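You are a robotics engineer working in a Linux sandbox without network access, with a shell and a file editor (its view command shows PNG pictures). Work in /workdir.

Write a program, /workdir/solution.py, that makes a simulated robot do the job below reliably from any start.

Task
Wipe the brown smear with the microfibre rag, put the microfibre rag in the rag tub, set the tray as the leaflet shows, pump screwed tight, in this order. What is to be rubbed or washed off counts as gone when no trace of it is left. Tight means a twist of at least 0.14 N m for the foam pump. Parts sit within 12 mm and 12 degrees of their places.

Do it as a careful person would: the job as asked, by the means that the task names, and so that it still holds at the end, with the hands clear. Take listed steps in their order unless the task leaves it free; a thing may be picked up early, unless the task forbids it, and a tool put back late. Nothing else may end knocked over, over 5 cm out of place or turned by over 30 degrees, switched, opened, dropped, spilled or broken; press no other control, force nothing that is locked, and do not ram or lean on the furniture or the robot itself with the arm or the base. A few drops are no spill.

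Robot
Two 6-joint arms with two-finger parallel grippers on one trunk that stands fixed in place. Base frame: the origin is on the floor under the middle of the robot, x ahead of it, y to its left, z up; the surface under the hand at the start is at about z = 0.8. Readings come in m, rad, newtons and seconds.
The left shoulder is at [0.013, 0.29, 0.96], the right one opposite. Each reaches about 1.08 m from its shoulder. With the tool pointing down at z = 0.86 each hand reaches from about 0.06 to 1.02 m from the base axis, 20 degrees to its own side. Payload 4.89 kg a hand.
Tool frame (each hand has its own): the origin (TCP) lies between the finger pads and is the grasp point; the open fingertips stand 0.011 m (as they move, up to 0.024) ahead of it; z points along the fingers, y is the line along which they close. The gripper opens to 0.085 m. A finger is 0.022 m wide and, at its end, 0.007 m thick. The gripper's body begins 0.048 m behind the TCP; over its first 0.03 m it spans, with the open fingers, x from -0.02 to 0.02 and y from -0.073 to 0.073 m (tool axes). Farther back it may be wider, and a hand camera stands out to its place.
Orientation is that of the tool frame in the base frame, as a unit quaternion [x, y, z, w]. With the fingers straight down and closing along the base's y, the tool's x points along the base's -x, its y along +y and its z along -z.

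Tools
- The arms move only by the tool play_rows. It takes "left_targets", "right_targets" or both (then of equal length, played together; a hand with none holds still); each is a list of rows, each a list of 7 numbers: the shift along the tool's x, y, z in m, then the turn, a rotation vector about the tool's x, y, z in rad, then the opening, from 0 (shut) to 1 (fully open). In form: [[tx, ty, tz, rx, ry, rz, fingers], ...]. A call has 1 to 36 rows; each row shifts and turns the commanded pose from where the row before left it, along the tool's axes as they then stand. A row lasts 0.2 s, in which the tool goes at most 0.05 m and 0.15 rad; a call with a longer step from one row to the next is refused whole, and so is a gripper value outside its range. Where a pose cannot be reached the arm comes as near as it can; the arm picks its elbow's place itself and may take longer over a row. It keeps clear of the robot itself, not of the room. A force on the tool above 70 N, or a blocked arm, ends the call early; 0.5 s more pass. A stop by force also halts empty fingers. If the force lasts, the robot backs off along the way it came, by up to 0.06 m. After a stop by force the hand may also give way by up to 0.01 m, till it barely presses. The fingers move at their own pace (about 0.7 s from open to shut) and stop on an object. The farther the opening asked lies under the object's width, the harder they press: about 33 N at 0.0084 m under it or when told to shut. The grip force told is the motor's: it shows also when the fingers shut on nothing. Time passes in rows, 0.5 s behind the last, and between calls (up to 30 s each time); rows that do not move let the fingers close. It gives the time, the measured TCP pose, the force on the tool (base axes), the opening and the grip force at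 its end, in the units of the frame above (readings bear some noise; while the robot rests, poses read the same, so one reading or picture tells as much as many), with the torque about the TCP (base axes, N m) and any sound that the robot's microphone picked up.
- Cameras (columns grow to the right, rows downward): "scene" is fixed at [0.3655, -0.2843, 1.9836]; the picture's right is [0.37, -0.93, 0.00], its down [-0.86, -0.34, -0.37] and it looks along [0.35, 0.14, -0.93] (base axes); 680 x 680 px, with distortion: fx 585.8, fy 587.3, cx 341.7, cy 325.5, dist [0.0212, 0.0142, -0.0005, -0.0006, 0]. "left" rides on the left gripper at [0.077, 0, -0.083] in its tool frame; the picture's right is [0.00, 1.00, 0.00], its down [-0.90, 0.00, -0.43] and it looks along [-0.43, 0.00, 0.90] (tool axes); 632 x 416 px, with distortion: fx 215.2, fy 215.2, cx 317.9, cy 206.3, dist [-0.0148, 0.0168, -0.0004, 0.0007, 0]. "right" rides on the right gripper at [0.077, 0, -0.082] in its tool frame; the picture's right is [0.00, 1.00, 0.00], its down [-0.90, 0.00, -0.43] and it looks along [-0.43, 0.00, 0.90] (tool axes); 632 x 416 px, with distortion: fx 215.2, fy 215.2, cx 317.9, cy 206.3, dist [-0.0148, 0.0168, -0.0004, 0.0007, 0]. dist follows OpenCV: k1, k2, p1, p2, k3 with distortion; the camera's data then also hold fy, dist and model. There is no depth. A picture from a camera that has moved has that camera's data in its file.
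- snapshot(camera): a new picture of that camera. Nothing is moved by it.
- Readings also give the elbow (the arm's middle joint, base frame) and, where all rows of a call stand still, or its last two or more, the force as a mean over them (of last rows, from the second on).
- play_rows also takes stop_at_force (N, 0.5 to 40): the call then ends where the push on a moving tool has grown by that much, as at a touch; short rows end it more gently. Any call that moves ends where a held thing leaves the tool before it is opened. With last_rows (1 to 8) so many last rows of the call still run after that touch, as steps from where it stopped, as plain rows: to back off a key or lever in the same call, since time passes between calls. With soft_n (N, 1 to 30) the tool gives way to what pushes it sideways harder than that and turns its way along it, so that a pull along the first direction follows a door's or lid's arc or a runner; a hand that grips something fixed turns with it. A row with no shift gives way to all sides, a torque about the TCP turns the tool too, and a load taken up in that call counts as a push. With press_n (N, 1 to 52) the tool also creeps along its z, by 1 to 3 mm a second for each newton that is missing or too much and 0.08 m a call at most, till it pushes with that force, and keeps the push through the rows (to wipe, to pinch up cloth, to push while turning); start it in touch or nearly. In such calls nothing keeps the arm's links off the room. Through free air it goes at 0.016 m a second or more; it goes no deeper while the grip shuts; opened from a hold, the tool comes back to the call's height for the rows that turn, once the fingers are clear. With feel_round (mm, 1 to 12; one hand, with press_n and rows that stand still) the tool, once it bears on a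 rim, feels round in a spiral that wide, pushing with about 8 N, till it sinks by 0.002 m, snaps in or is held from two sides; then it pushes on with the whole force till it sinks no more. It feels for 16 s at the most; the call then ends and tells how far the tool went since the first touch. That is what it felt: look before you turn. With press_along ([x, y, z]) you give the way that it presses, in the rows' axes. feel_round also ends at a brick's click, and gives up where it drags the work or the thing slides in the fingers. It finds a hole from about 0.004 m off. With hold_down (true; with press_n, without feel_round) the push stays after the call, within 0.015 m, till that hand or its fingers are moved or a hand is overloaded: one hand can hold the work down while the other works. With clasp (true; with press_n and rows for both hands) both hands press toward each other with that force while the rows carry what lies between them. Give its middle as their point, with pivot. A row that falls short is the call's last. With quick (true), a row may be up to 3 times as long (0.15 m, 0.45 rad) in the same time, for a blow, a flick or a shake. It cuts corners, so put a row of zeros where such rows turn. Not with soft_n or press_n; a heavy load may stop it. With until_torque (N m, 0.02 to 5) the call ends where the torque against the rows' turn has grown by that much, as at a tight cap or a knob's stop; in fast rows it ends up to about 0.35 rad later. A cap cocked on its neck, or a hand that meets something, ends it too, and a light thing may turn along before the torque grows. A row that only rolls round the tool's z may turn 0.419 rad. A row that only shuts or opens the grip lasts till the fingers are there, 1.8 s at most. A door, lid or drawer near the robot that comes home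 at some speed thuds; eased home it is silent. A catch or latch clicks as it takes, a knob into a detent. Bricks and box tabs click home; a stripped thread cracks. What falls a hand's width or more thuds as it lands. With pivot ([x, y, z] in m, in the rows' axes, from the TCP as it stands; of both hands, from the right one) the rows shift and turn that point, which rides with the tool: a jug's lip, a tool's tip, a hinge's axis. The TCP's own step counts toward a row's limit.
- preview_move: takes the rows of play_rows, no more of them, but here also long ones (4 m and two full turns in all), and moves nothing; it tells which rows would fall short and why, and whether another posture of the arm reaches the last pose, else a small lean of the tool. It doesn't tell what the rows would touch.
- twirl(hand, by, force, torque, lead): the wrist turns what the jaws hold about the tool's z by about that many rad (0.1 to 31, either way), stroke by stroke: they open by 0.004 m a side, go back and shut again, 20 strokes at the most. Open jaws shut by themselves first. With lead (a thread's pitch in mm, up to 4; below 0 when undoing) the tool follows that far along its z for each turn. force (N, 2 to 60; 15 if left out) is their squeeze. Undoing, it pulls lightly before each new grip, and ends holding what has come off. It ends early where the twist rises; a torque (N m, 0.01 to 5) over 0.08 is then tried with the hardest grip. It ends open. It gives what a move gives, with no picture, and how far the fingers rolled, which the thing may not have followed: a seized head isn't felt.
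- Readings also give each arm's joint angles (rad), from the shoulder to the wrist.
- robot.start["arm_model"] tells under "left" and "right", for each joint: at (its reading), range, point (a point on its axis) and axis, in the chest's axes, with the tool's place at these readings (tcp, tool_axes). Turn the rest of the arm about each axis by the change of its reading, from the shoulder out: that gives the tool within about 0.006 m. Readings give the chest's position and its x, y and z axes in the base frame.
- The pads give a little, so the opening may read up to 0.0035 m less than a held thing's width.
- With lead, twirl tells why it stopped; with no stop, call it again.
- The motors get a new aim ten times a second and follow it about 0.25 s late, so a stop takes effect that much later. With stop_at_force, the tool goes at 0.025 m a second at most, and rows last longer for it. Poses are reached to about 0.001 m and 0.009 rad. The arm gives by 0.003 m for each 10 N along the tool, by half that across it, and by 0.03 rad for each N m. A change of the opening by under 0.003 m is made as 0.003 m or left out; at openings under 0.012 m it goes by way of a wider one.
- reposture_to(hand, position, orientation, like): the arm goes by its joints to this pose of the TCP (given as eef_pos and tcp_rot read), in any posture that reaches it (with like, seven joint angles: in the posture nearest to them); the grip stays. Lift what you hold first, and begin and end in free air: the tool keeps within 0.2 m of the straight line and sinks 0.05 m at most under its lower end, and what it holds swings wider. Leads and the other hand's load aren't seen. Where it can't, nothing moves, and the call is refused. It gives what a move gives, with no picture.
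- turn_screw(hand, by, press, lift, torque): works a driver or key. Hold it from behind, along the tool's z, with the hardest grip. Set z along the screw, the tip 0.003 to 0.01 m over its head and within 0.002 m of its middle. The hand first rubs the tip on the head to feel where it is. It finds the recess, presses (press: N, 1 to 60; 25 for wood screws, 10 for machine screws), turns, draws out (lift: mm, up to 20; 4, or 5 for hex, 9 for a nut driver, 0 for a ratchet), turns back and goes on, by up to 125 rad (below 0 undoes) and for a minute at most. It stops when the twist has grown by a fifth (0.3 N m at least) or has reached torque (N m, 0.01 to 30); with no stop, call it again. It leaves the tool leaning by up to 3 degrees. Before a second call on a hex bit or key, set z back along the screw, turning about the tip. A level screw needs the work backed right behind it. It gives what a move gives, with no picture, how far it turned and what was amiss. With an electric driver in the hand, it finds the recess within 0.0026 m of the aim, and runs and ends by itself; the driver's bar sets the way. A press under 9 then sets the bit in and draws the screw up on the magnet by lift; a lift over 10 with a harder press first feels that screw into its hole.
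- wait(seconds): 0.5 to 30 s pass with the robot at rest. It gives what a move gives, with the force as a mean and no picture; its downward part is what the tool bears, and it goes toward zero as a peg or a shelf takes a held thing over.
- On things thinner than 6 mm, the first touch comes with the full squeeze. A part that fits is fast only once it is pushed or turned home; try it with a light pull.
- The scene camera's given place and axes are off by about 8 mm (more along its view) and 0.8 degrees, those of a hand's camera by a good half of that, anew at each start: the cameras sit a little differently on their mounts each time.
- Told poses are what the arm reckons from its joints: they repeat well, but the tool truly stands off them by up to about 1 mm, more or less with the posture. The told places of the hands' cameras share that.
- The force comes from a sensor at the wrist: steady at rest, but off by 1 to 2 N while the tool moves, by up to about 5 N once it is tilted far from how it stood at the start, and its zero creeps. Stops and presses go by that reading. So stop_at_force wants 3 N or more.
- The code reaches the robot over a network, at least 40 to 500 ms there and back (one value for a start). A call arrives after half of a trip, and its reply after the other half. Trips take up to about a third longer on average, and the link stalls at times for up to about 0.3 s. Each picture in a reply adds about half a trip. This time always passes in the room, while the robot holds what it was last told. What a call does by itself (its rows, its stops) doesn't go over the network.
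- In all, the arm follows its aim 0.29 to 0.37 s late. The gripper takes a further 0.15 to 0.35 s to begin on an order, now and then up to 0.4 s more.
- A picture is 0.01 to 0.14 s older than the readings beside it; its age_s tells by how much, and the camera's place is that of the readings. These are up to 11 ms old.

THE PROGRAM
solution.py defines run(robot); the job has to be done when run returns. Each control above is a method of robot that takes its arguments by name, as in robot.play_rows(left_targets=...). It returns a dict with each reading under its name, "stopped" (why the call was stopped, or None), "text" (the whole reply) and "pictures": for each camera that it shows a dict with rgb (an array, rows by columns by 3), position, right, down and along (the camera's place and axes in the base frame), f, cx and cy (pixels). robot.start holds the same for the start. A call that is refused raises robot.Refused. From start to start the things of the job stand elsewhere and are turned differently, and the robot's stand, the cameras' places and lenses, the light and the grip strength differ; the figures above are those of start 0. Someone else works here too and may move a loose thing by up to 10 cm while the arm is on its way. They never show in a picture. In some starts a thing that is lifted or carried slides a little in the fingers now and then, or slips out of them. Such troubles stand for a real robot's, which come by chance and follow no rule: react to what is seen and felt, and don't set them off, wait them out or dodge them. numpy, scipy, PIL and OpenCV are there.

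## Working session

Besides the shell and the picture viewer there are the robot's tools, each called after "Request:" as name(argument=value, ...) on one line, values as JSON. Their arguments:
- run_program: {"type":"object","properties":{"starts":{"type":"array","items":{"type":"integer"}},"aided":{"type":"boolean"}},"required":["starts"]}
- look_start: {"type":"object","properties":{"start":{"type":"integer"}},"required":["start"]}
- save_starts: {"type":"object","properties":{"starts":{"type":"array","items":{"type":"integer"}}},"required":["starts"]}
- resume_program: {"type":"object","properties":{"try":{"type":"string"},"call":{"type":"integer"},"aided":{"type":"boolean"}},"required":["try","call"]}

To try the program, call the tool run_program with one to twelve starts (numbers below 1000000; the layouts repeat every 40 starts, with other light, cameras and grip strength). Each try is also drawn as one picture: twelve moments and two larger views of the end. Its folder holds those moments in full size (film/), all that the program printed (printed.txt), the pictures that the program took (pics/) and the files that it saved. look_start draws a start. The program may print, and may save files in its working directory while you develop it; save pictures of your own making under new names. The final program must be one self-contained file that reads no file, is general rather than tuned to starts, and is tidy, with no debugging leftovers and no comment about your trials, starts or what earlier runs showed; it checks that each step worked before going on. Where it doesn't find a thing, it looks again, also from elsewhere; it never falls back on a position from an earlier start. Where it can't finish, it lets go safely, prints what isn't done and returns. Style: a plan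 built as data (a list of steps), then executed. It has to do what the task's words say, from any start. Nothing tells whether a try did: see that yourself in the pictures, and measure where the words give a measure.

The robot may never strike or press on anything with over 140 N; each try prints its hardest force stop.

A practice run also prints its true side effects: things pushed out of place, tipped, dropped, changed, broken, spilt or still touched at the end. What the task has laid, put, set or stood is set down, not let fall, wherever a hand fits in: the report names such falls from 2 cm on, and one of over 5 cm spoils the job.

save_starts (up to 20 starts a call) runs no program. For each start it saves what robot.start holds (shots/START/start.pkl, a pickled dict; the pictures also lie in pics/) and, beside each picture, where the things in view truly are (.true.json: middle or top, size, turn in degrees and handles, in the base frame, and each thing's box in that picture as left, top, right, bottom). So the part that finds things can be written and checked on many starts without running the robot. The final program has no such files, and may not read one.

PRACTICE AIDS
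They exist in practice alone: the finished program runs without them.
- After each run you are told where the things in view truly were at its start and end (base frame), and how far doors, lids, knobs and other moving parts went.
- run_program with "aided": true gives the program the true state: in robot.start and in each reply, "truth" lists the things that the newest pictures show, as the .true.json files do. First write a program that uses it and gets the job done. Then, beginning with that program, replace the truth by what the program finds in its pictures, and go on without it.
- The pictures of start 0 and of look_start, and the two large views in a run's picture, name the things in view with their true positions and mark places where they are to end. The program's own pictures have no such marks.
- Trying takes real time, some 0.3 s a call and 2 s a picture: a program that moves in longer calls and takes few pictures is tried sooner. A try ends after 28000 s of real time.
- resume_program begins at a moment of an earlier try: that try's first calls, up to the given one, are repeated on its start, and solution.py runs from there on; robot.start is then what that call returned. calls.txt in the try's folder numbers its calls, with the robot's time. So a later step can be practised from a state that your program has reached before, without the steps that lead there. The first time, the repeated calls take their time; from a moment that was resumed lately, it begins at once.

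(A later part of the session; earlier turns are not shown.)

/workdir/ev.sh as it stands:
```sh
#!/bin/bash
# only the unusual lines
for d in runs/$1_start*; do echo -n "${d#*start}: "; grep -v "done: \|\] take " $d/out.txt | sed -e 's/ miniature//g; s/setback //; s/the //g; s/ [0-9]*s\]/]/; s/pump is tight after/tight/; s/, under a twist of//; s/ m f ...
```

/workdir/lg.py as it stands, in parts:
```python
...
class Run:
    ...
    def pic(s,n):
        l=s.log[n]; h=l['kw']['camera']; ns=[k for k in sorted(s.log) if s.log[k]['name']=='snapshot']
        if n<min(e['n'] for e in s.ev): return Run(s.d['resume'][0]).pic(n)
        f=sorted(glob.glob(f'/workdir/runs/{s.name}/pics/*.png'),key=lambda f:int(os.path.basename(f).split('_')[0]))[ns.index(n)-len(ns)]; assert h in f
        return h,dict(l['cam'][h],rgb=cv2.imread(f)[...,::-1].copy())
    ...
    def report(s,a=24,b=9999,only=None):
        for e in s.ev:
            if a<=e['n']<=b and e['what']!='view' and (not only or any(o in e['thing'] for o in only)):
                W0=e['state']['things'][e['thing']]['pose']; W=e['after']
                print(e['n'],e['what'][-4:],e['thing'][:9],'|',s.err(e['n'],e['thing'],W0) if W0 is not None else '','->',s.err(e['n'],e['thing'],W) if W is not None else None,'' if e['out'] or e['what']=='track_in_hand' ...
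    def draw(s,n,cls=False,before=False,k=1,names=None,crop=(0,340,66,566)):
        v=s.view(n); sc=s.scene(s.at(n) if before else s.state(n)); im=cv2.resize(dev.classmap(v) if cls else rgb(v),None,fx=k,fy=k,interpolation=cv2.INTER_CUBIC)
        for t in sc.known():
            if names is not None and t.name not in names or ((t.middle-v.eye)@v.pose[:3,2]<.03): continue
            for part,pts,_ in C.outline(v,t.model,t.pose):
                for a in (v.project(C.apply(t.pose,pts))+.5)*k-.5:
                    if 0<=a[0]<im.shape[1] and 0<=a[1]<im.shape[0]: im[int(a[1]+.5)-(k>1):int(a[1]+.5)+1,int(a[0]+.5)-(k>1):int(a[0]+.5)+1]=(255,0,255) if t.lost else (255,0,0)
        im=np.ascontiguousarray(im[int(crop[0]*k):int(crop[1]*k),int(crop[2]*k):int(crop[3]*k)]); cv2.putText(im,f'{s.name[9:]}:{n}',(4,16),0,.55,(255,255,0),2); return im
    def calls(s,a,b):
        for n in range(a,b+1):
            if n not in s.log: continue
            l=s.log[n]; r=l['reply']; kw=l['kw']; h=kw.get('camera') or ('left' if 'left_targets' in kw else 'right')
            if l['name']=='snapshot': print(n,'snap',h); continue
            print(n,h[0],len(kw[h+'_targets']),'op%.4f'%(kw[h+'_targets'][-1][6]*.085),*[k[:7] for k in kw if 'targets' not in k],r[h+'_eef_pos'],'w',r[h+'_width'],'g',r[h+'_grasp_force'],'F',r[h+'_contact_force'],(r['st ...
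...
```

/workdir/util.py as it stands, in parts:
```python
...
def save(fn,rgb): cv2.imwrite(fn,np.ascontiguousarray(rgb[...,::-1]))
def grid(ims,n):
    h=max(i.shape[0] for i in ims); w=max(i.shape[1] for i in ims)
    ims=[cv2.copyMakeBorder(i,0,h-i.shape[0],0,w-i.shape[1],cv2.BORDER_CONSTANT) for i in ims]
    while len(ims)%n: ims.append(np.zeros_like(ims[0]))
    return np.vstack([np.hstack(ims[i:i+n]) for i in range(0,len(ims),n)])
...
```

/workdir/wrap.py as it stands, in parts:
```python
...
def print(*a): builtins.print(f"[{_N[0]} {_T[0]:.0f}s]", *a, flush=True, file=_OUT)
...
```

Request:
run_program(starts=[1227,1225,1229,1230,1231,1233,1235,1237], aided=true)

```text
start 1227: the program ran to its end; ended at 768 s after 336 calls; force stops 0; side effects: none; picture: runs/036_start1227/film.png
truly, at the start (base frame, m): microfibre rag middle [0.531, -0.206, 0.807], its own corners [[0.425, -0.171, 0.805], [0.422, -0.183, 0.808], [0.617, -0.146, 0.807], [0.622, -0.144, 0.805]], 53% lying open; brown smear middle [0.578, 0.085, 0.8], turned -90.0 degrees; tub top [0.716, 0.306, 0.804], turned -73.0 degrees; guest tray middle [0.535, -0.206, 0.812], turned -89.0 degrees; foam wash bottle middle [0.412, -0.551, 0.862], turned -42.0 degrees; miniature block middle [0.399, -0.437, 0.812], turned -20.0 degrees; body lotion miniature middle [0.58, -0.462, 0.841], turned -46.0 degrees; mouth rinse miniature middle [0.707, -0.532, 0.841], turned 53.0 degrees; face gel miniature middle [0.607, -0.512, 0.841], turned -90.0 degrees; tooth glass middle [0.752, -0.008, 0.843], turned 55.0 degrees; glass cover middle [0.624, 0.015, 0.808], turned -59.0 degrees; tooth glass middle [0.83, 0.102, 0.843], turned 39.0 degrees; glass cover middle [0.533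, 0.102, 0.808], turned -86.0 degrees; china dish middle [0.658, -0.611, 0.808], turned -149.0 degrees; guest soap middle [0.853, -0.612, 0.811], turned 133.0 degrees; foam pump middle [0.797, -0.387, 0.826], turned 0.0 degrees
truly, at the end (base frame, m): microfibre rag middle [0.723, 0.318, 0.817], its own corners [[0.655, 0.343, 0.807], [0.657, 0.322, 0.805], [0.744, 0.375, 0.805], [0.735, 0.355, 0.807]], 33% lying open; tub top [0.717, 0.31, 0.804], turned -73.0 degrees; guest tray middle [0.535, -0.206, 0.812], turned -89.0 degrees; foam wash bottle middle [0.621, -0.203, 0.866], turned -89.0 degrees; miniature block middle [0.457, -0.209, 0.816], turned 91.0 degrees; body lotion miniature middle [0.455, -0.169, 0.85], turned -89.0 degrees; mouth rinse miniature middle [0.456, -0.209, 0.85], turned -90.0 degrees; face gel miniature middle [0.457, -0.248, 0.85], turned -89.0 degrees; tooth glass middle [0.555, -0.295, 0.847], turned 29.0 degrees; glass cover middle [0.555, -0.296, 0.884], turned -38.0 degrees; tooth glass middle [0.551, -0.117, 0.847], turned 13.0 degrees; glass cover middle [0.551, -0.118, 0.884], turned -128.0 degrees; china dish middle [0.533, -0.208, 0.812], turned 92.0 degrees; guest soap middle [0.534, -0.208, 0.819], turned 92.0 degrees; foam pump middle [0.613, -0.203, 0.904], turned -88.0 degrees

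start 1225: the program ran to its end; ended at 776 s after 348 calls; force stops 0; side effects: none; picture: runs/036_start1225/film.png
truly, at the start (base frame, m): microfibre rag middle [0.757, -0.116, 0.807], its own corners [[0.65, -0.08, 0.805], [0.647, -0.093, 0.808], [0.843, -0.055, 0.807], [0.847, -0.053, 0.805]], 53% lying open; brown smear middle [0.678, 0.185, 0.8], turned -90.0 degrees; tub top [0.772, 0.395, 0.804], turned -99.0 degrees; guest tray middle [0.761, -0.116, 0.812], turned -88.0 degrees; foam wash bottle middle [1.04, -0.379, 0.862], turned 168.0 degrees; miniature block middle [0.973, -0.522, 0.812], turned -80.0 degrees; body lotion miniature middle [0.818, -0.472, 0.841], turned -5.0 degrees; mouth rinse miniature middle [0.594, -0.431, 0.841], turned 16.0 degrees; face gel miniature middle [0.686, -0.364, 0.841], turned 77.0 degrees; tooth glass middle [0.834, 0.211, 0.843], turned 171.0 degrees; glass cover middle [0.744, 0.212, 0.808], turned 93.0 degrees; tooth glass middle [0.898, 0.104, 0.843], turned -65.0 degrees; glass cover middle [0.7, 0.113, 0.808], turned -25.0 degrees; china dish middle [0.632, -0.648, 0.808], turned -67.0 degrees; guest soap middle [0.868, -0.542, 0.811], turned 159.0 degrees; foam pump middle [0.661, -0.531, 0.817], turned 20.0 degrees
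truly, at the end (base frame, m): microfibre rag middle [0.772, 0.407, 0.817], its own corners [[0.754, 0.464, 0.805], [0.727, 0.463, 0.805], [0.797, 0.459, 0.805], [0.797, 0.434, 0.806]], 33% lying open; tub top [0.772, 0.395, 0.804], turned -99.0 degrees; guest tray middle [0.761, -0.115, 0.812], turned -88.0 degrees; foam wash bottle middle [0.846, -0.114, 0.866], turned -88.0 degrees; miniature block middle [0.682, -0.118, 0.816], turned -88.0 degrees; body lotion miniature middle [0.68, -0.078, 0.85], turned -90.0 degrees; mouth rinse miniature middle [0.682, -0.118, 0.85], turned -90.0 degrees; face gel miniature middle [0.684, -0.157, 0.85], turned -80.0 degrees; tooth glass middle [0.781, -0.204, 0.847], turned 123.0 degrees; glass cover middle [0.775, -0.027, 0.884], turned 67.0 degrees; tooth glass middle [0.775, -0.027, 0.847], turned -81.0 degrees; glass cover middle [0.781, -0.204, 0.884], turned -52.0 degrees; china dish middle [0.76, -0.116, 0.812], turned -89.0 degrees; guest soap middle [0.761, -0.117, 0.819], turned 91.0 degrees; foam pump middle [0.838, -0.114, 0.904], turned -88.0 degrees

start 1229: the program ran to its end; ended at 686 s after 316 calls; force stops 0; side effects: none; picture: runs/036_start1229/film.png
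truly, at the start (base frame, m): microfibre rag middle [0.712, -0.067, 0.807], its own corners [[0.607, -0.026, 0.805], [0.604, -0.038, 0.808], [0.801, -0.012, 0.807], [0.806, -0.01, 0.805]], 53% lying open; brown smear middle [0.628, 0.185, 0.8], turned -90.0 degrees; tub top [0.626, 0.303, 0.804], turned -83.0 degrees; guest tray middle [0.716, -0.068, 0.812], turned -92.0 degrees; foam wash bottle middle [0.814, -0.414, 0.862], turned 77.0 degrees; miniature block middle [0.474, -0.325, 0.812], turned -50.0 degrees; body lotion miniature middle [0.654, -0.495, 0.841], turned 95.0 degrees; mouth rinse miniature middle [1.005, -0.434, 0.841], turned -179.0 degrees; face gel miniature middle [0.591, -0.36, 0.841], turned -135.0 degrees; tooth glass middle [0.942, 0.176, 0.843], turned 122.0 degrees; glass cover middle [0.595, 0.152, 0.808], turned 171.0 degrees; tooth glass middle [0.842, 0.213, 0.843], turned -93.0 degrees; glass cover middle [0.692, 0.159, 0.808], turned 20.0 degrees; china dish middle [0.565, -0.575, 0.808], turned 95.0 degrees; guest soap middle [0.782, -0.586, 0.811], turned 46.0 degrees; foam pump middle [0.907, -0.519, 0.811], turned 167.0 degrees
truly, at the end (base frame, m): microfibre rag middle [0.627, 0.307, 0.819], its own corners [[0.608, 0.336, 0.805], [0.584, 0.335, 0.805], [0.685, 0.35, 0.805], [0.668, 0.351, 0.808]], 27% lying open; tub top [0.625, 0.309, 0.804], turned -83.0 degrees; guest tray middle [0.716, -0.067, 0.812], turned -92.0 degrees; foam wash bottle middle [0.801, -0.068, 0.866], turned -93.0 degrees; miniature block middle [0.615, -0.123, 0.828], turned -80.0 degrees; body lotion miniature middle [0.654, -0.495, 0.841], turned 95.0 degrees; mouth rinse miniature middle [1.005, -0.434, 0.841], turned -179.0 degrees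; face gel miniature middle [0.591, -0.36, 0.841], turned -135.0 degrees; tooth glass middle [0.738, 0.022, 0.847], turned 54.0 degrees; glass cover middle [0.738, 0.021, 0.884], turned 144.0 degrees; tooth glass middle [0.731, -0.157, 0.847], turned -109.0 degrees; glass cover middle [0.731, -0.157, 0.884], turned -12.0 degrees; china dish middle [0.717, -0.067, 0.812], turned 88.0 degrees; guest soap middle [0.718, -0.068, 0.819], turned 87.0 degrees; foam pump middle [0.793, -0.068, 0.904], turned -91.0 degrees; rag tub middle [0.625, 0.309, 0.822], turned -83.0 degrees

start 1230: the program ran to its end; ended at 670 s after 335 calls; force stops 0; side effects: none; picture: runs/036_start1230/film.png
truly, at the start (base frame, m): microfibre rag middle [0.712, -0.081, 0.807], its own corners [[0.607, -0.041, 0.805], [0.604, -0.053, 0.808], [0.801, -0.025, 0.807], [0.805, -0.023, 0.805]], 54% lying open; brown smear middle [0.628, 0.185, 0.8], turned -90.0 degrees; tub top [0.61, 0.399, 0.804], turned -96.0 degrees; guest tray middle [0.716, -0.081, 0.812], turned -91.0 degrees; foam wash bottle middle [0.763, -0.595, 0.862], turned 85.0 degrees; miniature block middle [0.693, -0.362, 0.812], turned 57.0 degrees; body lotion miniature middle [0.738, -0.499, 0.841], turned 123.0 degrees; mouth rinse miniature middle [0.618, -0.502, 0.841], turned -143.0 degrees; face gel miniature middle [0.866, -0.515, 0.841], turned -11.0 degrees; tooth glass middle [0.556, 0.215, 0.843], turned -170.0 degrees; glass cover middle [0.649, 0.152, 0.808], turned -136.0 degrees; tooth glass middle [0.921, 0.139, 0.843], turned 141.0 degrees; glass cover middle [0.818, 0.283, 0.808], turned -167.0 degrees; china dish middle [0.613, -0.581, 0.808], turned 99.0 degrees; guest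 soap middle [0.94, -0.432, 0.811], turned 21.0 degrees; foam pump middle [0.521, -0.459, 0.811], turned -26.0 degrees
truly, at the end (base frame, m): microfibre rag middle [0.613, 0.391, 0.817], its own corners [[0.622, 0.342, 0.806], [0.649, 0.33, 0.805], [0.571, 0.345, 0.805], [0.582, 0.352, 0.805]], 33% lying open; tub top [0.61, 0.399, 0.804], turned -96.0 degrees; guest tray middle [0.716, -0.081, 0.812], turned -91.0 degrees; foam wash bottle middle [0.801, -0.083, 0.866], turned -91.0 degrees; miniature block middle [0.639, -0.081, 0.816], turned 89.0 degrees; body lotion miniature middle [0.639, -0.041, 0.85], turned -90.0 degrees; mouth rinse miniature middle [0.639, -0.081, 0.85], turned -92.0 degrees; face gel miniature middle [0.639, -0.12, 0.85], turned -90.0 degrees; tooth glass middle [0.736, 0.008, 0.847], turned 152.0 degrees; glass cover middle [0.736, 0.008, 0.884], turned -137.0 degrees; tooth glass middle [0.732, -0.171, 0.847], turned 120.0 degrees; glass cover middle [0.733, -0.171, 0.884], turned 161.0 degrees; china dish middle [0.715, -0.082, 0.812], turned 90.0 degrees; guest soap middle [0.714, -0.081, 0.819], turned 91.0 degrees; foam pump middle [0.794, -0.083, 0.904], turned -92.0 degrees; rag tub middle [0.61, 0.399, 0.822], turned -96.0 degrees

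start 1231: the program ran to its end; ended at 854 s after 377 calls; force stops 0; side effects: none; picture: runs/036_start1231/film.png
truly, at the start (base frame, m): microfibre rag middle [0.667, -0.04, 0.807], its own corners [[0.56, -0.006, 0.805], [0.558, -0.018, 0.808], [0.753, 0.022, 0.807], [0.757, 0.024, 0.805]], 54% lying open; brown smear middle [0.578, 0.235, 0.8], turned -90.0 degrees; tub top [0.599, 0.465, 0.804], turned -106.0 degrees; guest tray middle [0.671, -0.04, 0.812], turned -88.0 degrees; foam wash bottle middle [0.691, -0.302, 0.862], turned -3.0 degrees; miniature block middle [0.454, -0.273, 0.812], turned 35.0 degrees; body lotion miniature middle [0.952, -0.364, 0.841], turned -46.0 degrees; mouth rinse miniature middle [0.583, -0.467, 0.841], turned -145.0 degrees; face gel miniature middle [0.601, -0.367, 0.841], turned -96.0 degrees; tooth glass middle [0.603, 0.178, 0.843], turned 105.0 degrees; glass cover middle [0.489, 0.259, 0.808], turned 44.0 degrees; tooth glass middle [0.882, 0.189, 0.843], turned -103.0 degrees; glass cover middle [0.722, 0.275, 0.808], turned 170.0 degrees; china dish middle [0.775, -0.376, 0.808], turned 175.0 degrees; guest soap middle [0.785, -0.534, 0.811], turned -12.0 degrees; foam pump middle [0.585, -0.382, 0.817], turned -63.0 degrees
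truly, at the end (base frame, m): guest tray middle [0.672, -0.04, 0.812], turned -88.0 degrees; foam wash bottle middle [0.753, -0.037, 0.866], turned -89.0 degrees; miniature block middle [0.593, -0.043, 0.816], turned 93.0 degrees; body lotion miniature middle [0.59, -0.003, 0.85], turned -81.0 degrees; mouth rinse miniature middle [0.593, -0.042, 0.85], turned -87.0 degrees; face gel miniature middle [0.595, -0.083, 0.85], turned -88.0 degrees; tooth glass middle [0.685, 0.051, 0.847], turned 97.0 degrees; glass cover middle [0.684, 0.051, 0.884], turned 31.0 degrees; tooth glass middle [0.694, -0.128, 0.847], turned -131.0 degrees; glass cover middle [0.693, -0.127, 0.884], turned 137.0 degrees; china dish middle [0.672, -0.04, 0.812], turned 92.0 degrees; guest soap middle [0.672, -0.039, 0.819], turned 92.0 degrees; foam pump middle [0.745, -0.037, 0.904], turned -88.0 degrees

start 1233: the program ran to its end; ended at 727 s after 347 calls; force stops 0; side effects: none; picture: runs/036_start1233/film.png
truly, at the start (base frame, m): microfibre rag middle [0.724, -0.216, 0.807], its own corners [[0.619, -0.177, 0.805], [0.615, -0.189, 0.808], [0.812, -0.16, 0.807], [0.816, -0.158, 0.805]], 53% lying open; brown smear middle [0.678, 0.085, 0.8], turned -90.0 degrees; tub top [0.831, 0.294, 0.804], turned -91.0 degrees; guest tray middle [0.728, -0.217, 0.812], turned -91.0 degrees; foam wash bottle middle [0.934, -0.593, 0.862], turned -60.0 degrees; miniature block middle [0.456, -0.409, 0.812], turned -27.0 degrees; body lotion miniature middle [0.64, -0.654, 0.841], turned -40.0 degrees; mouth rinse miniature middle [0.797, -0.452, 0.841], turned 100.0 degrees; face gel miniature middle [0.558, -0.462, 0.841], turned -75.0 degrees; tooth glass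 middle [0.818, 0.15, 0.843], turned 157.0 degrees; glass cover middle [0.662, 0.12, 0.808], turned 148.0 degrees; tooth glass middle [1.018, 0.142, 0.843], turned 37.0 degrees; glass cover middle [0.751, 0.066, 0.808], turned 87.0 degrees; china dish middle [0.734, -0.505, 0.808], turned 84.0 degrees; guest soap middle [0.866, -0.704, 0.811], turned -33.0 degrees; foam pump middle [0.745, -0.726, 0.811], turned -5.0 degrees
truly, at the end (base frame, m): microfibre rag middle [0.83, 0.298, 0.817], its own corners [[0.812, 0.353, 0.809], [0.787, 0.342, 0.805], [0.832, 0.348, 0.812], [0.819, 0.344, 0.806]], 28% lying open; tub top [0.831, 0.294, 0.804], turned -91.0 degrees; guest tray middle [0.728, -0.216, 0.812], turned -91.0 degrees; foam wash bottle middle [0.811, -0.218, 0.866], turned -91.0 degrees; miniature block middle [0.649, -0.215, 0.816], turned -91.0 degrees; body lotion miniature middle [0.649, -0.175, 0.85], turned -92.0 degrees; mouth rinse miniature middle [0.649, -0.215, 0.85], turned -91.0 degrees; face gel miniature middle [0.649, -0.256, 0.85], turned -90.0 degrees; tooth glass middle [0.745, -0.306, 0.847], turned 114.0 degrees; glass cover middle [0.747, -0.13, 0.884], turned 101.0 degrees; tooth glass middle [0.747, -0.129, 0.847], turned 14.0 degrees; glass cover middle [0.745, -0.306, 0.884], turned 80.0 degrees; china dish middle [0.728, -0.216, 0.812], turned 89.0 degrees; guest soap middle [0.728, -0.216, 0.819], turned -93.0 degrees; foam pump middle [0.804, -0.218, 0.904], turned -90.0 degrees

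start 1235: the program ran to its end; ended at 787 s after 372 calls; force stops 0; side effects: none; picture: runs/036_start1235/film.png
truly, at the start (base frame, m): microfibre rag middle [0.688, -0.146, 0.807], its own corners [[0.583, -0.105, 0.805], [0.58, -0.117, 0.808], [0.777, -0.09, 0.807], [0.781, -0.088, 0.805]], 53% lying open; brown smear middle [0.678, 0.135, 0.8], turned -90.0 degrees; tub top [0.694, 0.323, 0.804], turned -54.0 degrees; guest tray middle [0.692, -0.146, 0.812], turned -91.0 degrees; foam wash bottle middle [0.982, -0.484, 0.862], turned -75.0 degrees; miniature block middle [0.663, -0.541, 0.812], turned 26.0 degrees; body lotion miniature middle [0.779, -0.58, 0.841], turned 118.0 degrees; mouth rinse miniature middle [0.464, -0.229, 0.841], turned 10.0 degrees; face gel miniature middle [0.616, -0.342, 0.841], turned 79.0 degrees; tooth glass middle [0.589, 0.107, 0.843], turned -42.0 degrees; glass cover middle [0.775, 0.095, 0.808], turned -103.0 degrees; tooth glass middle [0.974, 0.114, 0.843], turned -117.0 degrees; glass cover middle [0.865, 0.109, 0.808], turned -4.0 degrees; china dish middle [0.94, -0.649, 0.808], turned -17.0 degrees; guest soap middle [0.72, -0.404, 0.811], turned -166.0 degrees; foam pump middle [0.719, -0.674, 0.811], turned 34.0 degrees
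truly, at the end (base frame, m): microfibre rag middle [0.705, 0.318, 0.816], its own corners [[0.735, 0.328, 0.805], [0.784, 0.36, 0.809], [0.726, 0.261, 0.806], [0.72, 0.271, 0.805]], 34% lying open; tub top [0.692, 0.32, 0.804], turned -50.0 degrees; guest tray middle [0.692, -0.146, 0.812], turned -91.0 degrees; foam wash bottle middle [0.777, -0.15, 0.866], turned -91.0 degrees; miniature block middle [0.613, -0.145, 0.816], turned 89.0 degrees; body lotion miniature middle [0.614, -0.106, 0.85], turned -91.0 degrees; mouth rinse miniature middle [0.613, -0.145, 0.85], turned -90.0 degrees; face gel miniature middle [0.613, -0.186, 0.85], turned -93.0 degrees; tooth glass middle [0.712, -0.057, 0.847], turned -74.0 degrees; glass cover middle [0.708, -0.235, 0.884], turned -160.0 degrees; tooth glass middle [0.708, -0.235, 0.847], turned -134.0 degrees; glass cover middle [0.713, -0.057, 0.884], turned -11.0 degrees; china dish middle [0.691, -0.146, 0.812], turned 89.0 degrees; guest soap middle [0.693, -0.147, 0.819], turned -91.0 degrees; foam pump middle [0.769, -0.149, 0.904], turned -92.0 degrees

start 1237: the program ran to its end; ended at 741 s after 358 calls; force stops 0; side effects: none; picture: runs/036_start1237/film.png
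truly, at the start (base frame, m): microfibre rag middle [0.708, -0.166, 0.807], its own corners [[0.599, -0.138, 0.805], [0.597, -0.151, 0.808], [0.79, -0.1, 0.807], [0.794, -0.098, 0.805]], 54% lying open; brown smear middle [0.678, 0.135, 0.8], turned -90.0 degrees; tub top [0.816, 0.367, 0.804], turned -86.0 degrees; guest tray middle [0.712, -0.166, 0.812], turned -85.0 degrees; foam wash bottle middle [1.004, -0.408, 0.862], turned 143.0 degrees; miniature block middle [0.45, -0.341, 0.812], turned -179.0 degrees; body lotion miniature middle [0.811, -0.426, 0.841], turned -96.0 degrees; mouth rinse miniature middle [0.883, -0.642, 0.841], turned 17.0 degrees; face gel miniature middle [0.824, -0.507, 0.841], turned 8.0 degrees; tooth glass middle [0.983, 0.203, 0.843], turned -132.0 degrees; glass cover middle [0.84, 0.102, 0.808], turned -161.0 degrees; tooth glass middle [0.61, 0.056, 0.843], turned 166.0 degrees; glass cover middle [0.707, 0.179, 0.808], turned 13.0 degrees; china dish middle [0.591, -0.603, 0.808], turned -69.0 degrees; guest soap middle [0.936, -0.517, 0.811], turned -47.0 degrees; foam pump middle [0.761, -0.667, 0.811], turned -84.0 degrees
truly, at the end (base frame, m): microfibre rag middle [0.818, 0.379, 0.817], its own corners [[0.79, 0.417, 0.805], [0.769, 0.406, 0.805], [0.831, 0.434, 0.805], [0.826, 0.422, 0.81]], 34% lying open; tub top [0.816, 0.367, 0.804], turned -86.0 degrees; guest tray middle [0.712, -0.166, 0.812], turned -85.0 degrees; foam wash bottle middle [0.794, -0.158, 0.866], turned -82.0 degrees; miniature block middle [0.634, -0.174, 0.816], turned -84.0 degrees; body lotion miniature middle [0.63, -0.133, 0.85], turned -82.0 degrees; mouth rinse miniature middle [0.634, -0.173, 0.85], turned -84.0 degrees; face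 gel miniature middle [0.638, -0.214, 0.85], turned -83.0 degrees; tooth glass middle [0.721, -0.075, 0.847], turned -147.0 degrees; glass cover middle [0.738, -0.253, 0.884], turned 178.0 degrees; tooth glass middle [0.739, -0.252, 0.847], turned 143.0 degrees; glass cover middle [0.72, -0.076, 0.884], turned 6.0 degrees; china dish middle [0.712, -0.166, 0.812], turned -85.0 degrees; guest soap middle [0.712, -0.166, 0.819], turned -85.0 degrees; foam pump middle [0.786, -0.159, 0.904], turned -86.0 degrees
```

```bash
cd /workdir; W=1100 ./ev.sh 036; export OMP_NUM_THREADS=1; cat > t55.py <<'E'
from lg import *
R=Run('036_start1229'); R.report(268,316); R.calls(272,300)
ns=[n for n in R.log if R.log[n]['name']=='snapshot' and n>=272]; print(ns)
save('v/a.png',grid([R.draw(n,names=['block','tray'],crop=(0,400,116,516),k=.9) for n in ns[:12]],4))
E
python t55.py | cut -c1-150
```

```text
1225: [173] tight 9.5 rad 0.45 N m;[211] STOPPED stopped in row 3 (left hand): held thing left tool; commanded pose is now measured one;[211] (put right glass in its place): right glass has slipped out of fingers;[348] real 1590 cpu 78;

1227: [173] tight 9.5 rad 0.38 N m;[336] real 1561 cpu 85;

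1229: [191] tight 9.5 rad 0.45 N m;[293] STOPPED stopped in row 10 (right hand): held thing left tool; commanded pose is now measured one;[293] (put block in its place): block has slipped out of fingers;[295] block is 0.066;[299] (put block in its place): there is no way to grip block;[299] (put block in its place): there is no way to grip block;[299] (put block in its place): there is no way to grip block;[299] (put orange in its place): there is no way to grip block;[299] (put orange in its place): there is no way to grip block;[299] (put orange in its place): there is no way to grip block;[299] (put orange in its place): there is no way to grip block;[299] (put blue in its place): there is no way to grip block;[299] (put blue in its place): there is no way to grip block;[299] (put blue in its place): there is no way to grip block;[299] (put blue in its place): there is no way to grip block;[299] (put pink in its place): there is no way to grip block;[299] (put pink in its place): there is no way to grip block;[299] (put pink in its place): there is no way to grip block;[299] (put pink i

1230: [166] tight 9.5 rad 0.45 N m;[233] (put right cover in its place): right cover was not gripped: fingers stand 0.0543 m apart;[234] right cover is 0.067;[335] real 1435 cpu 71;

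1231: [190] tight 9.5 rad 0.65 N m;[213] STOPPED stopped in row 3 (right hand): held thing left tool; commanded pose is now measured one;[213] (put soap in its place): soap has slipped out of fingers;[215] soap is 0.016;[285] (put left cover in its place): left cover was not gripped: fingers stand 0.0544 m apart;[286] left cover is 0.092;[377] real 1679 cpu 78;

1233: [186] tight 9.4 rad 0.26 N m;[347] real 1610 cpu 74;

1235: [31] pump is 0.144;[199] tight 9.5 rad 0.67 N m;[209] (put dish in its place): dish was not gripped: fingers stand 0.0483 m apart;[210] dish is 0.093;[372] real 1693 cpu 89;

1237: [92] STOPPED stopped in row 1 (right hand): held thing left tool; commanded pose is now measured one;[92] (stand bottle on tray): bottle has slipped out of fingers;[181] tight 9.5 rad 0.42 N m;[282] (put block in its place): block was not gripped: stopped in row 13 (right hand): force on tool changed by as much as was asked; commanded pose now lies on row's line, as far along as tool got;[285] block is 0.052;[328] blue has caught 0.018;[330] blue has caught 0.018;[332] blue has caught 0.018;[358] real 1585 cpu 72;

269 rack right cov | -0.1,-0.2,-1.0 0d -> 0.8,-0.1,-0.0 1d 
271 rack left cove | -0.1,0.5,0.0 0d -> -0.2,0.1,0.0 0d 
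276 hand left cove | 0.8,0.0,-1.1 0d -> 1.3,0.5,-1.1 0d 
278 hand left cove | 1.1,1.3,0.7 0d -> -0.3,0.1,0.7 0d 
278 rack left glas | -0.9,-0.6,-0.5 0d -> -0.7,-0.7,-0.5 0d 
285 rack left cove | -0.7,0.3,-1.0 0d -> 0.2,0.3,0.2 1d 
287 rack block | 0.3,-0.1,0.0 0d -> 0.5,-0.1,0.0 0d 
292 hand block | 0.4,0.2,-1.1 0d -> 0.5,0.2,-1.1 0d 
295 rack block | 22.1,58.2,-15.6 12d -> 8.1,-6.3,-12.0 4d 
299 cate block | 8.1,-6.3,-12.0 4d -> -0.7,3.0,-12.0 1d 
301 rack tray | -0.3,-0.7,0.0 0d -> 0.0,-0.5,0.0 0d 
301 rack bottle | -0.9,-0.9,0.5 1d -> -1.2,0.1,0.5 1d 
301 rack pump | 0.1,-0.4,-2.3 3d -> 0.7,-0.3,-2.3 3d 
301 rack soap | -0.8,-0.1,0.0 1d -> -0.6,-0.2,0.0 1d 
301 rack right cov | 0.8,-0.1,-0.0 1d -> 0.0,-0.7,0.2 1d 
301 rack left cove | 0.2,0.3,0.2 1d -> 0.0,0.1,0.4 1d 
301 rack block | -0.7,3.0,-12.0 1d -> -1.9,3.3,-12.0 1d 
301 rack pink mini | -0.2,-0.5,0.0 16d -> -0.1,-0.4,0.0 18d 
303 rack tray | 0.0,-0.5,0.0 0d -> -0.3,0.2,0.0 0d 
303 rack bottle | -1.2,0.1,0.5 1d -> -0.8,1.0,0.5 1d 
303 rack pump | 0.7,-0.3,-2.3 3d -> 0.5,1.0,-2.3 3d 
303 rack soap | -0.6,-0.2,0.0 1d -> -0.9,0.7,0.0 1d 
303 rack left glas | -0.7,-0.7,-0.5 0d -> -0.8,0.1,-0.5 0d 
303 rack right cov | 0.0,-0.7,0.2 1d -> -0.1,0.1,0.3 1d 
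303 rack left cove | 0.0,0.1,0.4 1d -> -0.2,0.4,0.4 1d 
303 rack block | -1.9,3.3,-12.0 1d -> -1.4,4.1,-12.0 2d 
305 rack tray | -0.3,0.2,0.0 0d -> -0.1,-0.5,0.0 0d 
305 rack bottle | -0.8,1.0,0.5 1d -> -1.7,0.5,0.5 1d 
305 rack pump | 0.5,1.0,-2.3 3d -> 0.5,0.2,-2.3 3d 
305 rack soap | -0.9,0.7,0.0 1d -> -0.8,-0.0,0.0 1d 
305 rack right cov | -0.1,0.1,0.3 1d -> -0.2,-0.1,0.4 1d 
305 rack left cove | -0.2,0.4,0.4 1d -> -0.1,0.2,0.4 1d 
305 rack block | -1.4,4.1,-12.0 2d -> -2.1,4.0,-12.0 1d 
305 rack pink mini | -0.1,-0.4,0.0 18d -> -0.3,-0.7,0.0 18d 
307 rack tray | -0.1,-0.5,0.0 0d -> -0.2,-0.7,0.0 0d 
307 rack bottle | -1.7,0.5,0.5 1d -> -0.8,0.2,0.5 1d 
307 rack pump | 0.5,0.2,-2.3 3d -> 0.1,0.4,-2.3 3d 
307 rack soap | -0.8,-0.0,0.0 1d -> -0.9,-0.2,0.0 0d 
307 rack right cov | -0.2,-0.1,0.4 1d -> -0.1,-0.5,0.4 1d 
307 rack left cove | -0.1,0.2,0.4 1d -> -0.1,-0.1,-0.2 1d 
307 rack block | -2.1,4.0,-12.0 1d -> -1.4,3.3,-12.0 2d 
309 rack tray | -0.2,-0.7,0.0 0d -> -0.2,-0.3,0.0 0d 
309 rack bottle | -0.8,0.2,0.5 1d -> -1.3,0.3,0.5 1d 
309 rack pump | 0.1,0.4,-2.3 3d -> 0.4,0.3,-2.3 3d 
309 rack soap | -0.9,-0.2,0.0 0d -> -0.8,0.2,0.0 0d 
309 rack right cov | -0.1,-0.5,0.4 1d -> -0.2,-0.3,0.1 1d 
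309 rack left cove | -0.1,-0.1,-0.2 1d -> 0.0,0.3,0.1 1d 
309 rack block | -1.4,3.3,-12.0 2d -> -2.2,3.8,-12.0 1d 
309 rack pink mini | -0.3,-0.7,0.0 18d -> -0.3,-0.4,0.0 18d 
311 rack tray | -0.2,-0.3,0.0 0d -> -0.3,-0.5,0.0 0d 
311 rack bottle | -1.3,0.3,0.5 1d -> -0.9,0.2,0.5 1d 
311 rack pump | 0.4,0.3,-2.3 3d -> -0.1,0.3,-2.3 3d 
311 rack soap | -0.8,0.2,0.0 0d -> -0.9,-0.0,0.0 1d 
311 rack left glas | -0.8,0.1,-0.5 0d -> -0.9,0.0,-0.5 0d 
311 rack right cov | -0.2,-0.3,0.1 1d -> -0.3,-0.5,0.2 1d 
311 rack left cove | 0.0,0.3,0.1 1d -> -0.1,0.1,-0.3 1d 
311 rack block | -2.2,3.8,-12.0 1d -> -1.5,3.6,-12.0 2d 
313 rack tray | -0.3,-0.5,0.0 0d -> -0.3,-0.5,0.0 0d 
313 rack bottle | -0.9,0.2,0.5 1d -> -1.2,0.0,0.5 1d 
313 rack pump | -0.1,0.3,-2.3 3d -> 0.1,0.3,-2.3 3d 
313 rack soap | -0.9,-0.0,0.0 1d -> -1.0,0.1,0.0 0d 
313 rack right cov | -0.3,-0.5,0.2 1d -> -0.3,-0.4,-0.0 1d 
313 rack left cove | -0.1,0.1,-0.3 1d -> -0.2,0.2,-0.1 1d 
313 rack block | -1.5,3.6,-12.0 2d -> -2.2,3.8,-12.0 1d 
313 rack pink mini | -0.3,-0.4,0.0 18d -> -0.3,-0.5,0.0 18d 
315 rack tray | -0.3,-0.5,0.0 0d -> -0.0,-0.5,0.0 0d 
315 rack bottle | -1.2,0.0,0.5 1d -> -0.9,0.3,0.5 1d 
315 rack pump | 0.1,0.3,-2.3 3d -> 0.1,0.7,-2.3 3d 
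315 rack soap | -1.0,0.1,0.0 0d -> -0.7,0.1,0.0 1d 
315 rack left glas | -0.9,0.0,-0.5 0d -> -0.9,-0.0,-0.5 0d 
315 rack right cov | -0.3,-0.4,-0.0 1d -> 0.1,-0.3,0.3 1d 
315 rack left cove | -0.2,0.2,-0.1 1d -> -0.1,0.2,-0.2 1d 
315 rack block | -2.2,3.8,-12.0 1d -> -1.2,3.5,-12.0 2d 
272 r 3 op0.0840 [0.4627, -0.0669, 0.8879] w 0.0843 g 0.1 F [0.3, -0.1, 0.7] 
273 r 13 op0.0840 stop_at [0.4624, -0.067, 0.8228] w 0.0843 g 0.1 F [-0.2, -0.5, 1.0] 
274 r 1 op0.0540 [0.4624, -0.067, 0.8227] w 0.0571 g 8.8 F [-0.1, -0.6, 1.1] 
275 r 3 op0.0540 [0.4627, -0.067, 0.863] w 0.0571 g 8.7 F [-0.5, -0.9, 0.3] 
276 snap right
277 r 12 op0.0540 [0.7365, 0.0208, 0.9368] w 0.0568 g 8.6 F [-0.5, -0.8, 0.7] 
278 snap right
279 r 2 op0.0540 [0.7429, 0.0348, 0.9257] w 0.0568 g 8.6 F [-0.7, -1.6, 1.2] 
280 r 18 op0.0540 stop_at [0.7367, 0.0214, 0.9027] w 0.0568 g 8.4 F [0.0, -0.3, 1.2] 
281 r 1 op0.0540 stop_at [0.7387, 0.0214, 0.9008] w 0.0568 g 8.7 F [-0.1, -1.0, 0.8] 
282 r 9 op0.0540 stop_at [0.7387, 0.0216, 0.9003] w 0.0568 g 8.9 F [-0.4, -0.9, 1.2] stopped in row 4 (right hand): the force on the tool changed by a
283 r 1 op0.0828 [0.7386, 0.0216, 0.9004] w 0.0837 g 0.0 F [-0.4, -0.8, 0.6] 
284 r 4 op0.0828 [0.7386, 0.0219, 0.9847] w 0.0837 g 0.0 F [0.0, -0.7, -0.1] 
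285 snap right
286 r 19 op0.0680 [0.4744, -0.3257, 0.9128] w 0.0683 g 0.0 F [-0.1, -0.8, 0.5] 
287 snap right
288 r 3 op0.0680 [0.4748, -0.3251, 0.8927] w 0.0683 g 0.0 F [-0.2, -1.1, 0.9] 
289 r 14 op0.0680 stop_at [0.475, -0.3251, 0.8271] w 0.0683 g 0.1 F [0.0, -0.8, 0.5] 
290 r 1 op0.0330 [0.4749, -0.3251, 0.8271] w 0.042 g 19.4 F [0.0, -0.6, 0.3] 
291 r 3 op0.0330 [0.4744, -0.3249, 0.8663] w 0.042 g 20.0 F [0.0, -0.4, 0.1] 
292 snap right
293 r 11 op0.0330 [0.637, -0.0647, 0.8854] w 0.0325 g 0.1 F [-0.1, -0.9, 0.5] stopped in row 10 (right hand): the held thing left the tool; the comm
294 r 15 op0.0330 [0.6289, -0.0647, 0.9473] w 0.0325 g 0.0 F [-0.4, -0.2, -0.1] 
295 snap right
296 r 14 op0.0330 [0.6512, -0.235, 0.8963] w 0.0325 g 0.1 F [0.3, 0.8, -1.0] 
297 snap right
298 r 12 op0.0330 [0.6275, -0.1211, 0.9497] w 0.0325 g 0.1 F [-0.5, -1.4, 1.1] 
299 snap right
300 r 8 op0.0330 [0.6904, -0.0244, 1.0446] w 0.0325 g 0.0 F [-0.1, -1.0, 0.7] 
[276, 278, 285, 287, 292, 295, 297, 299, 301, 303, 305, 307, 309, 311, 313, 315]
```

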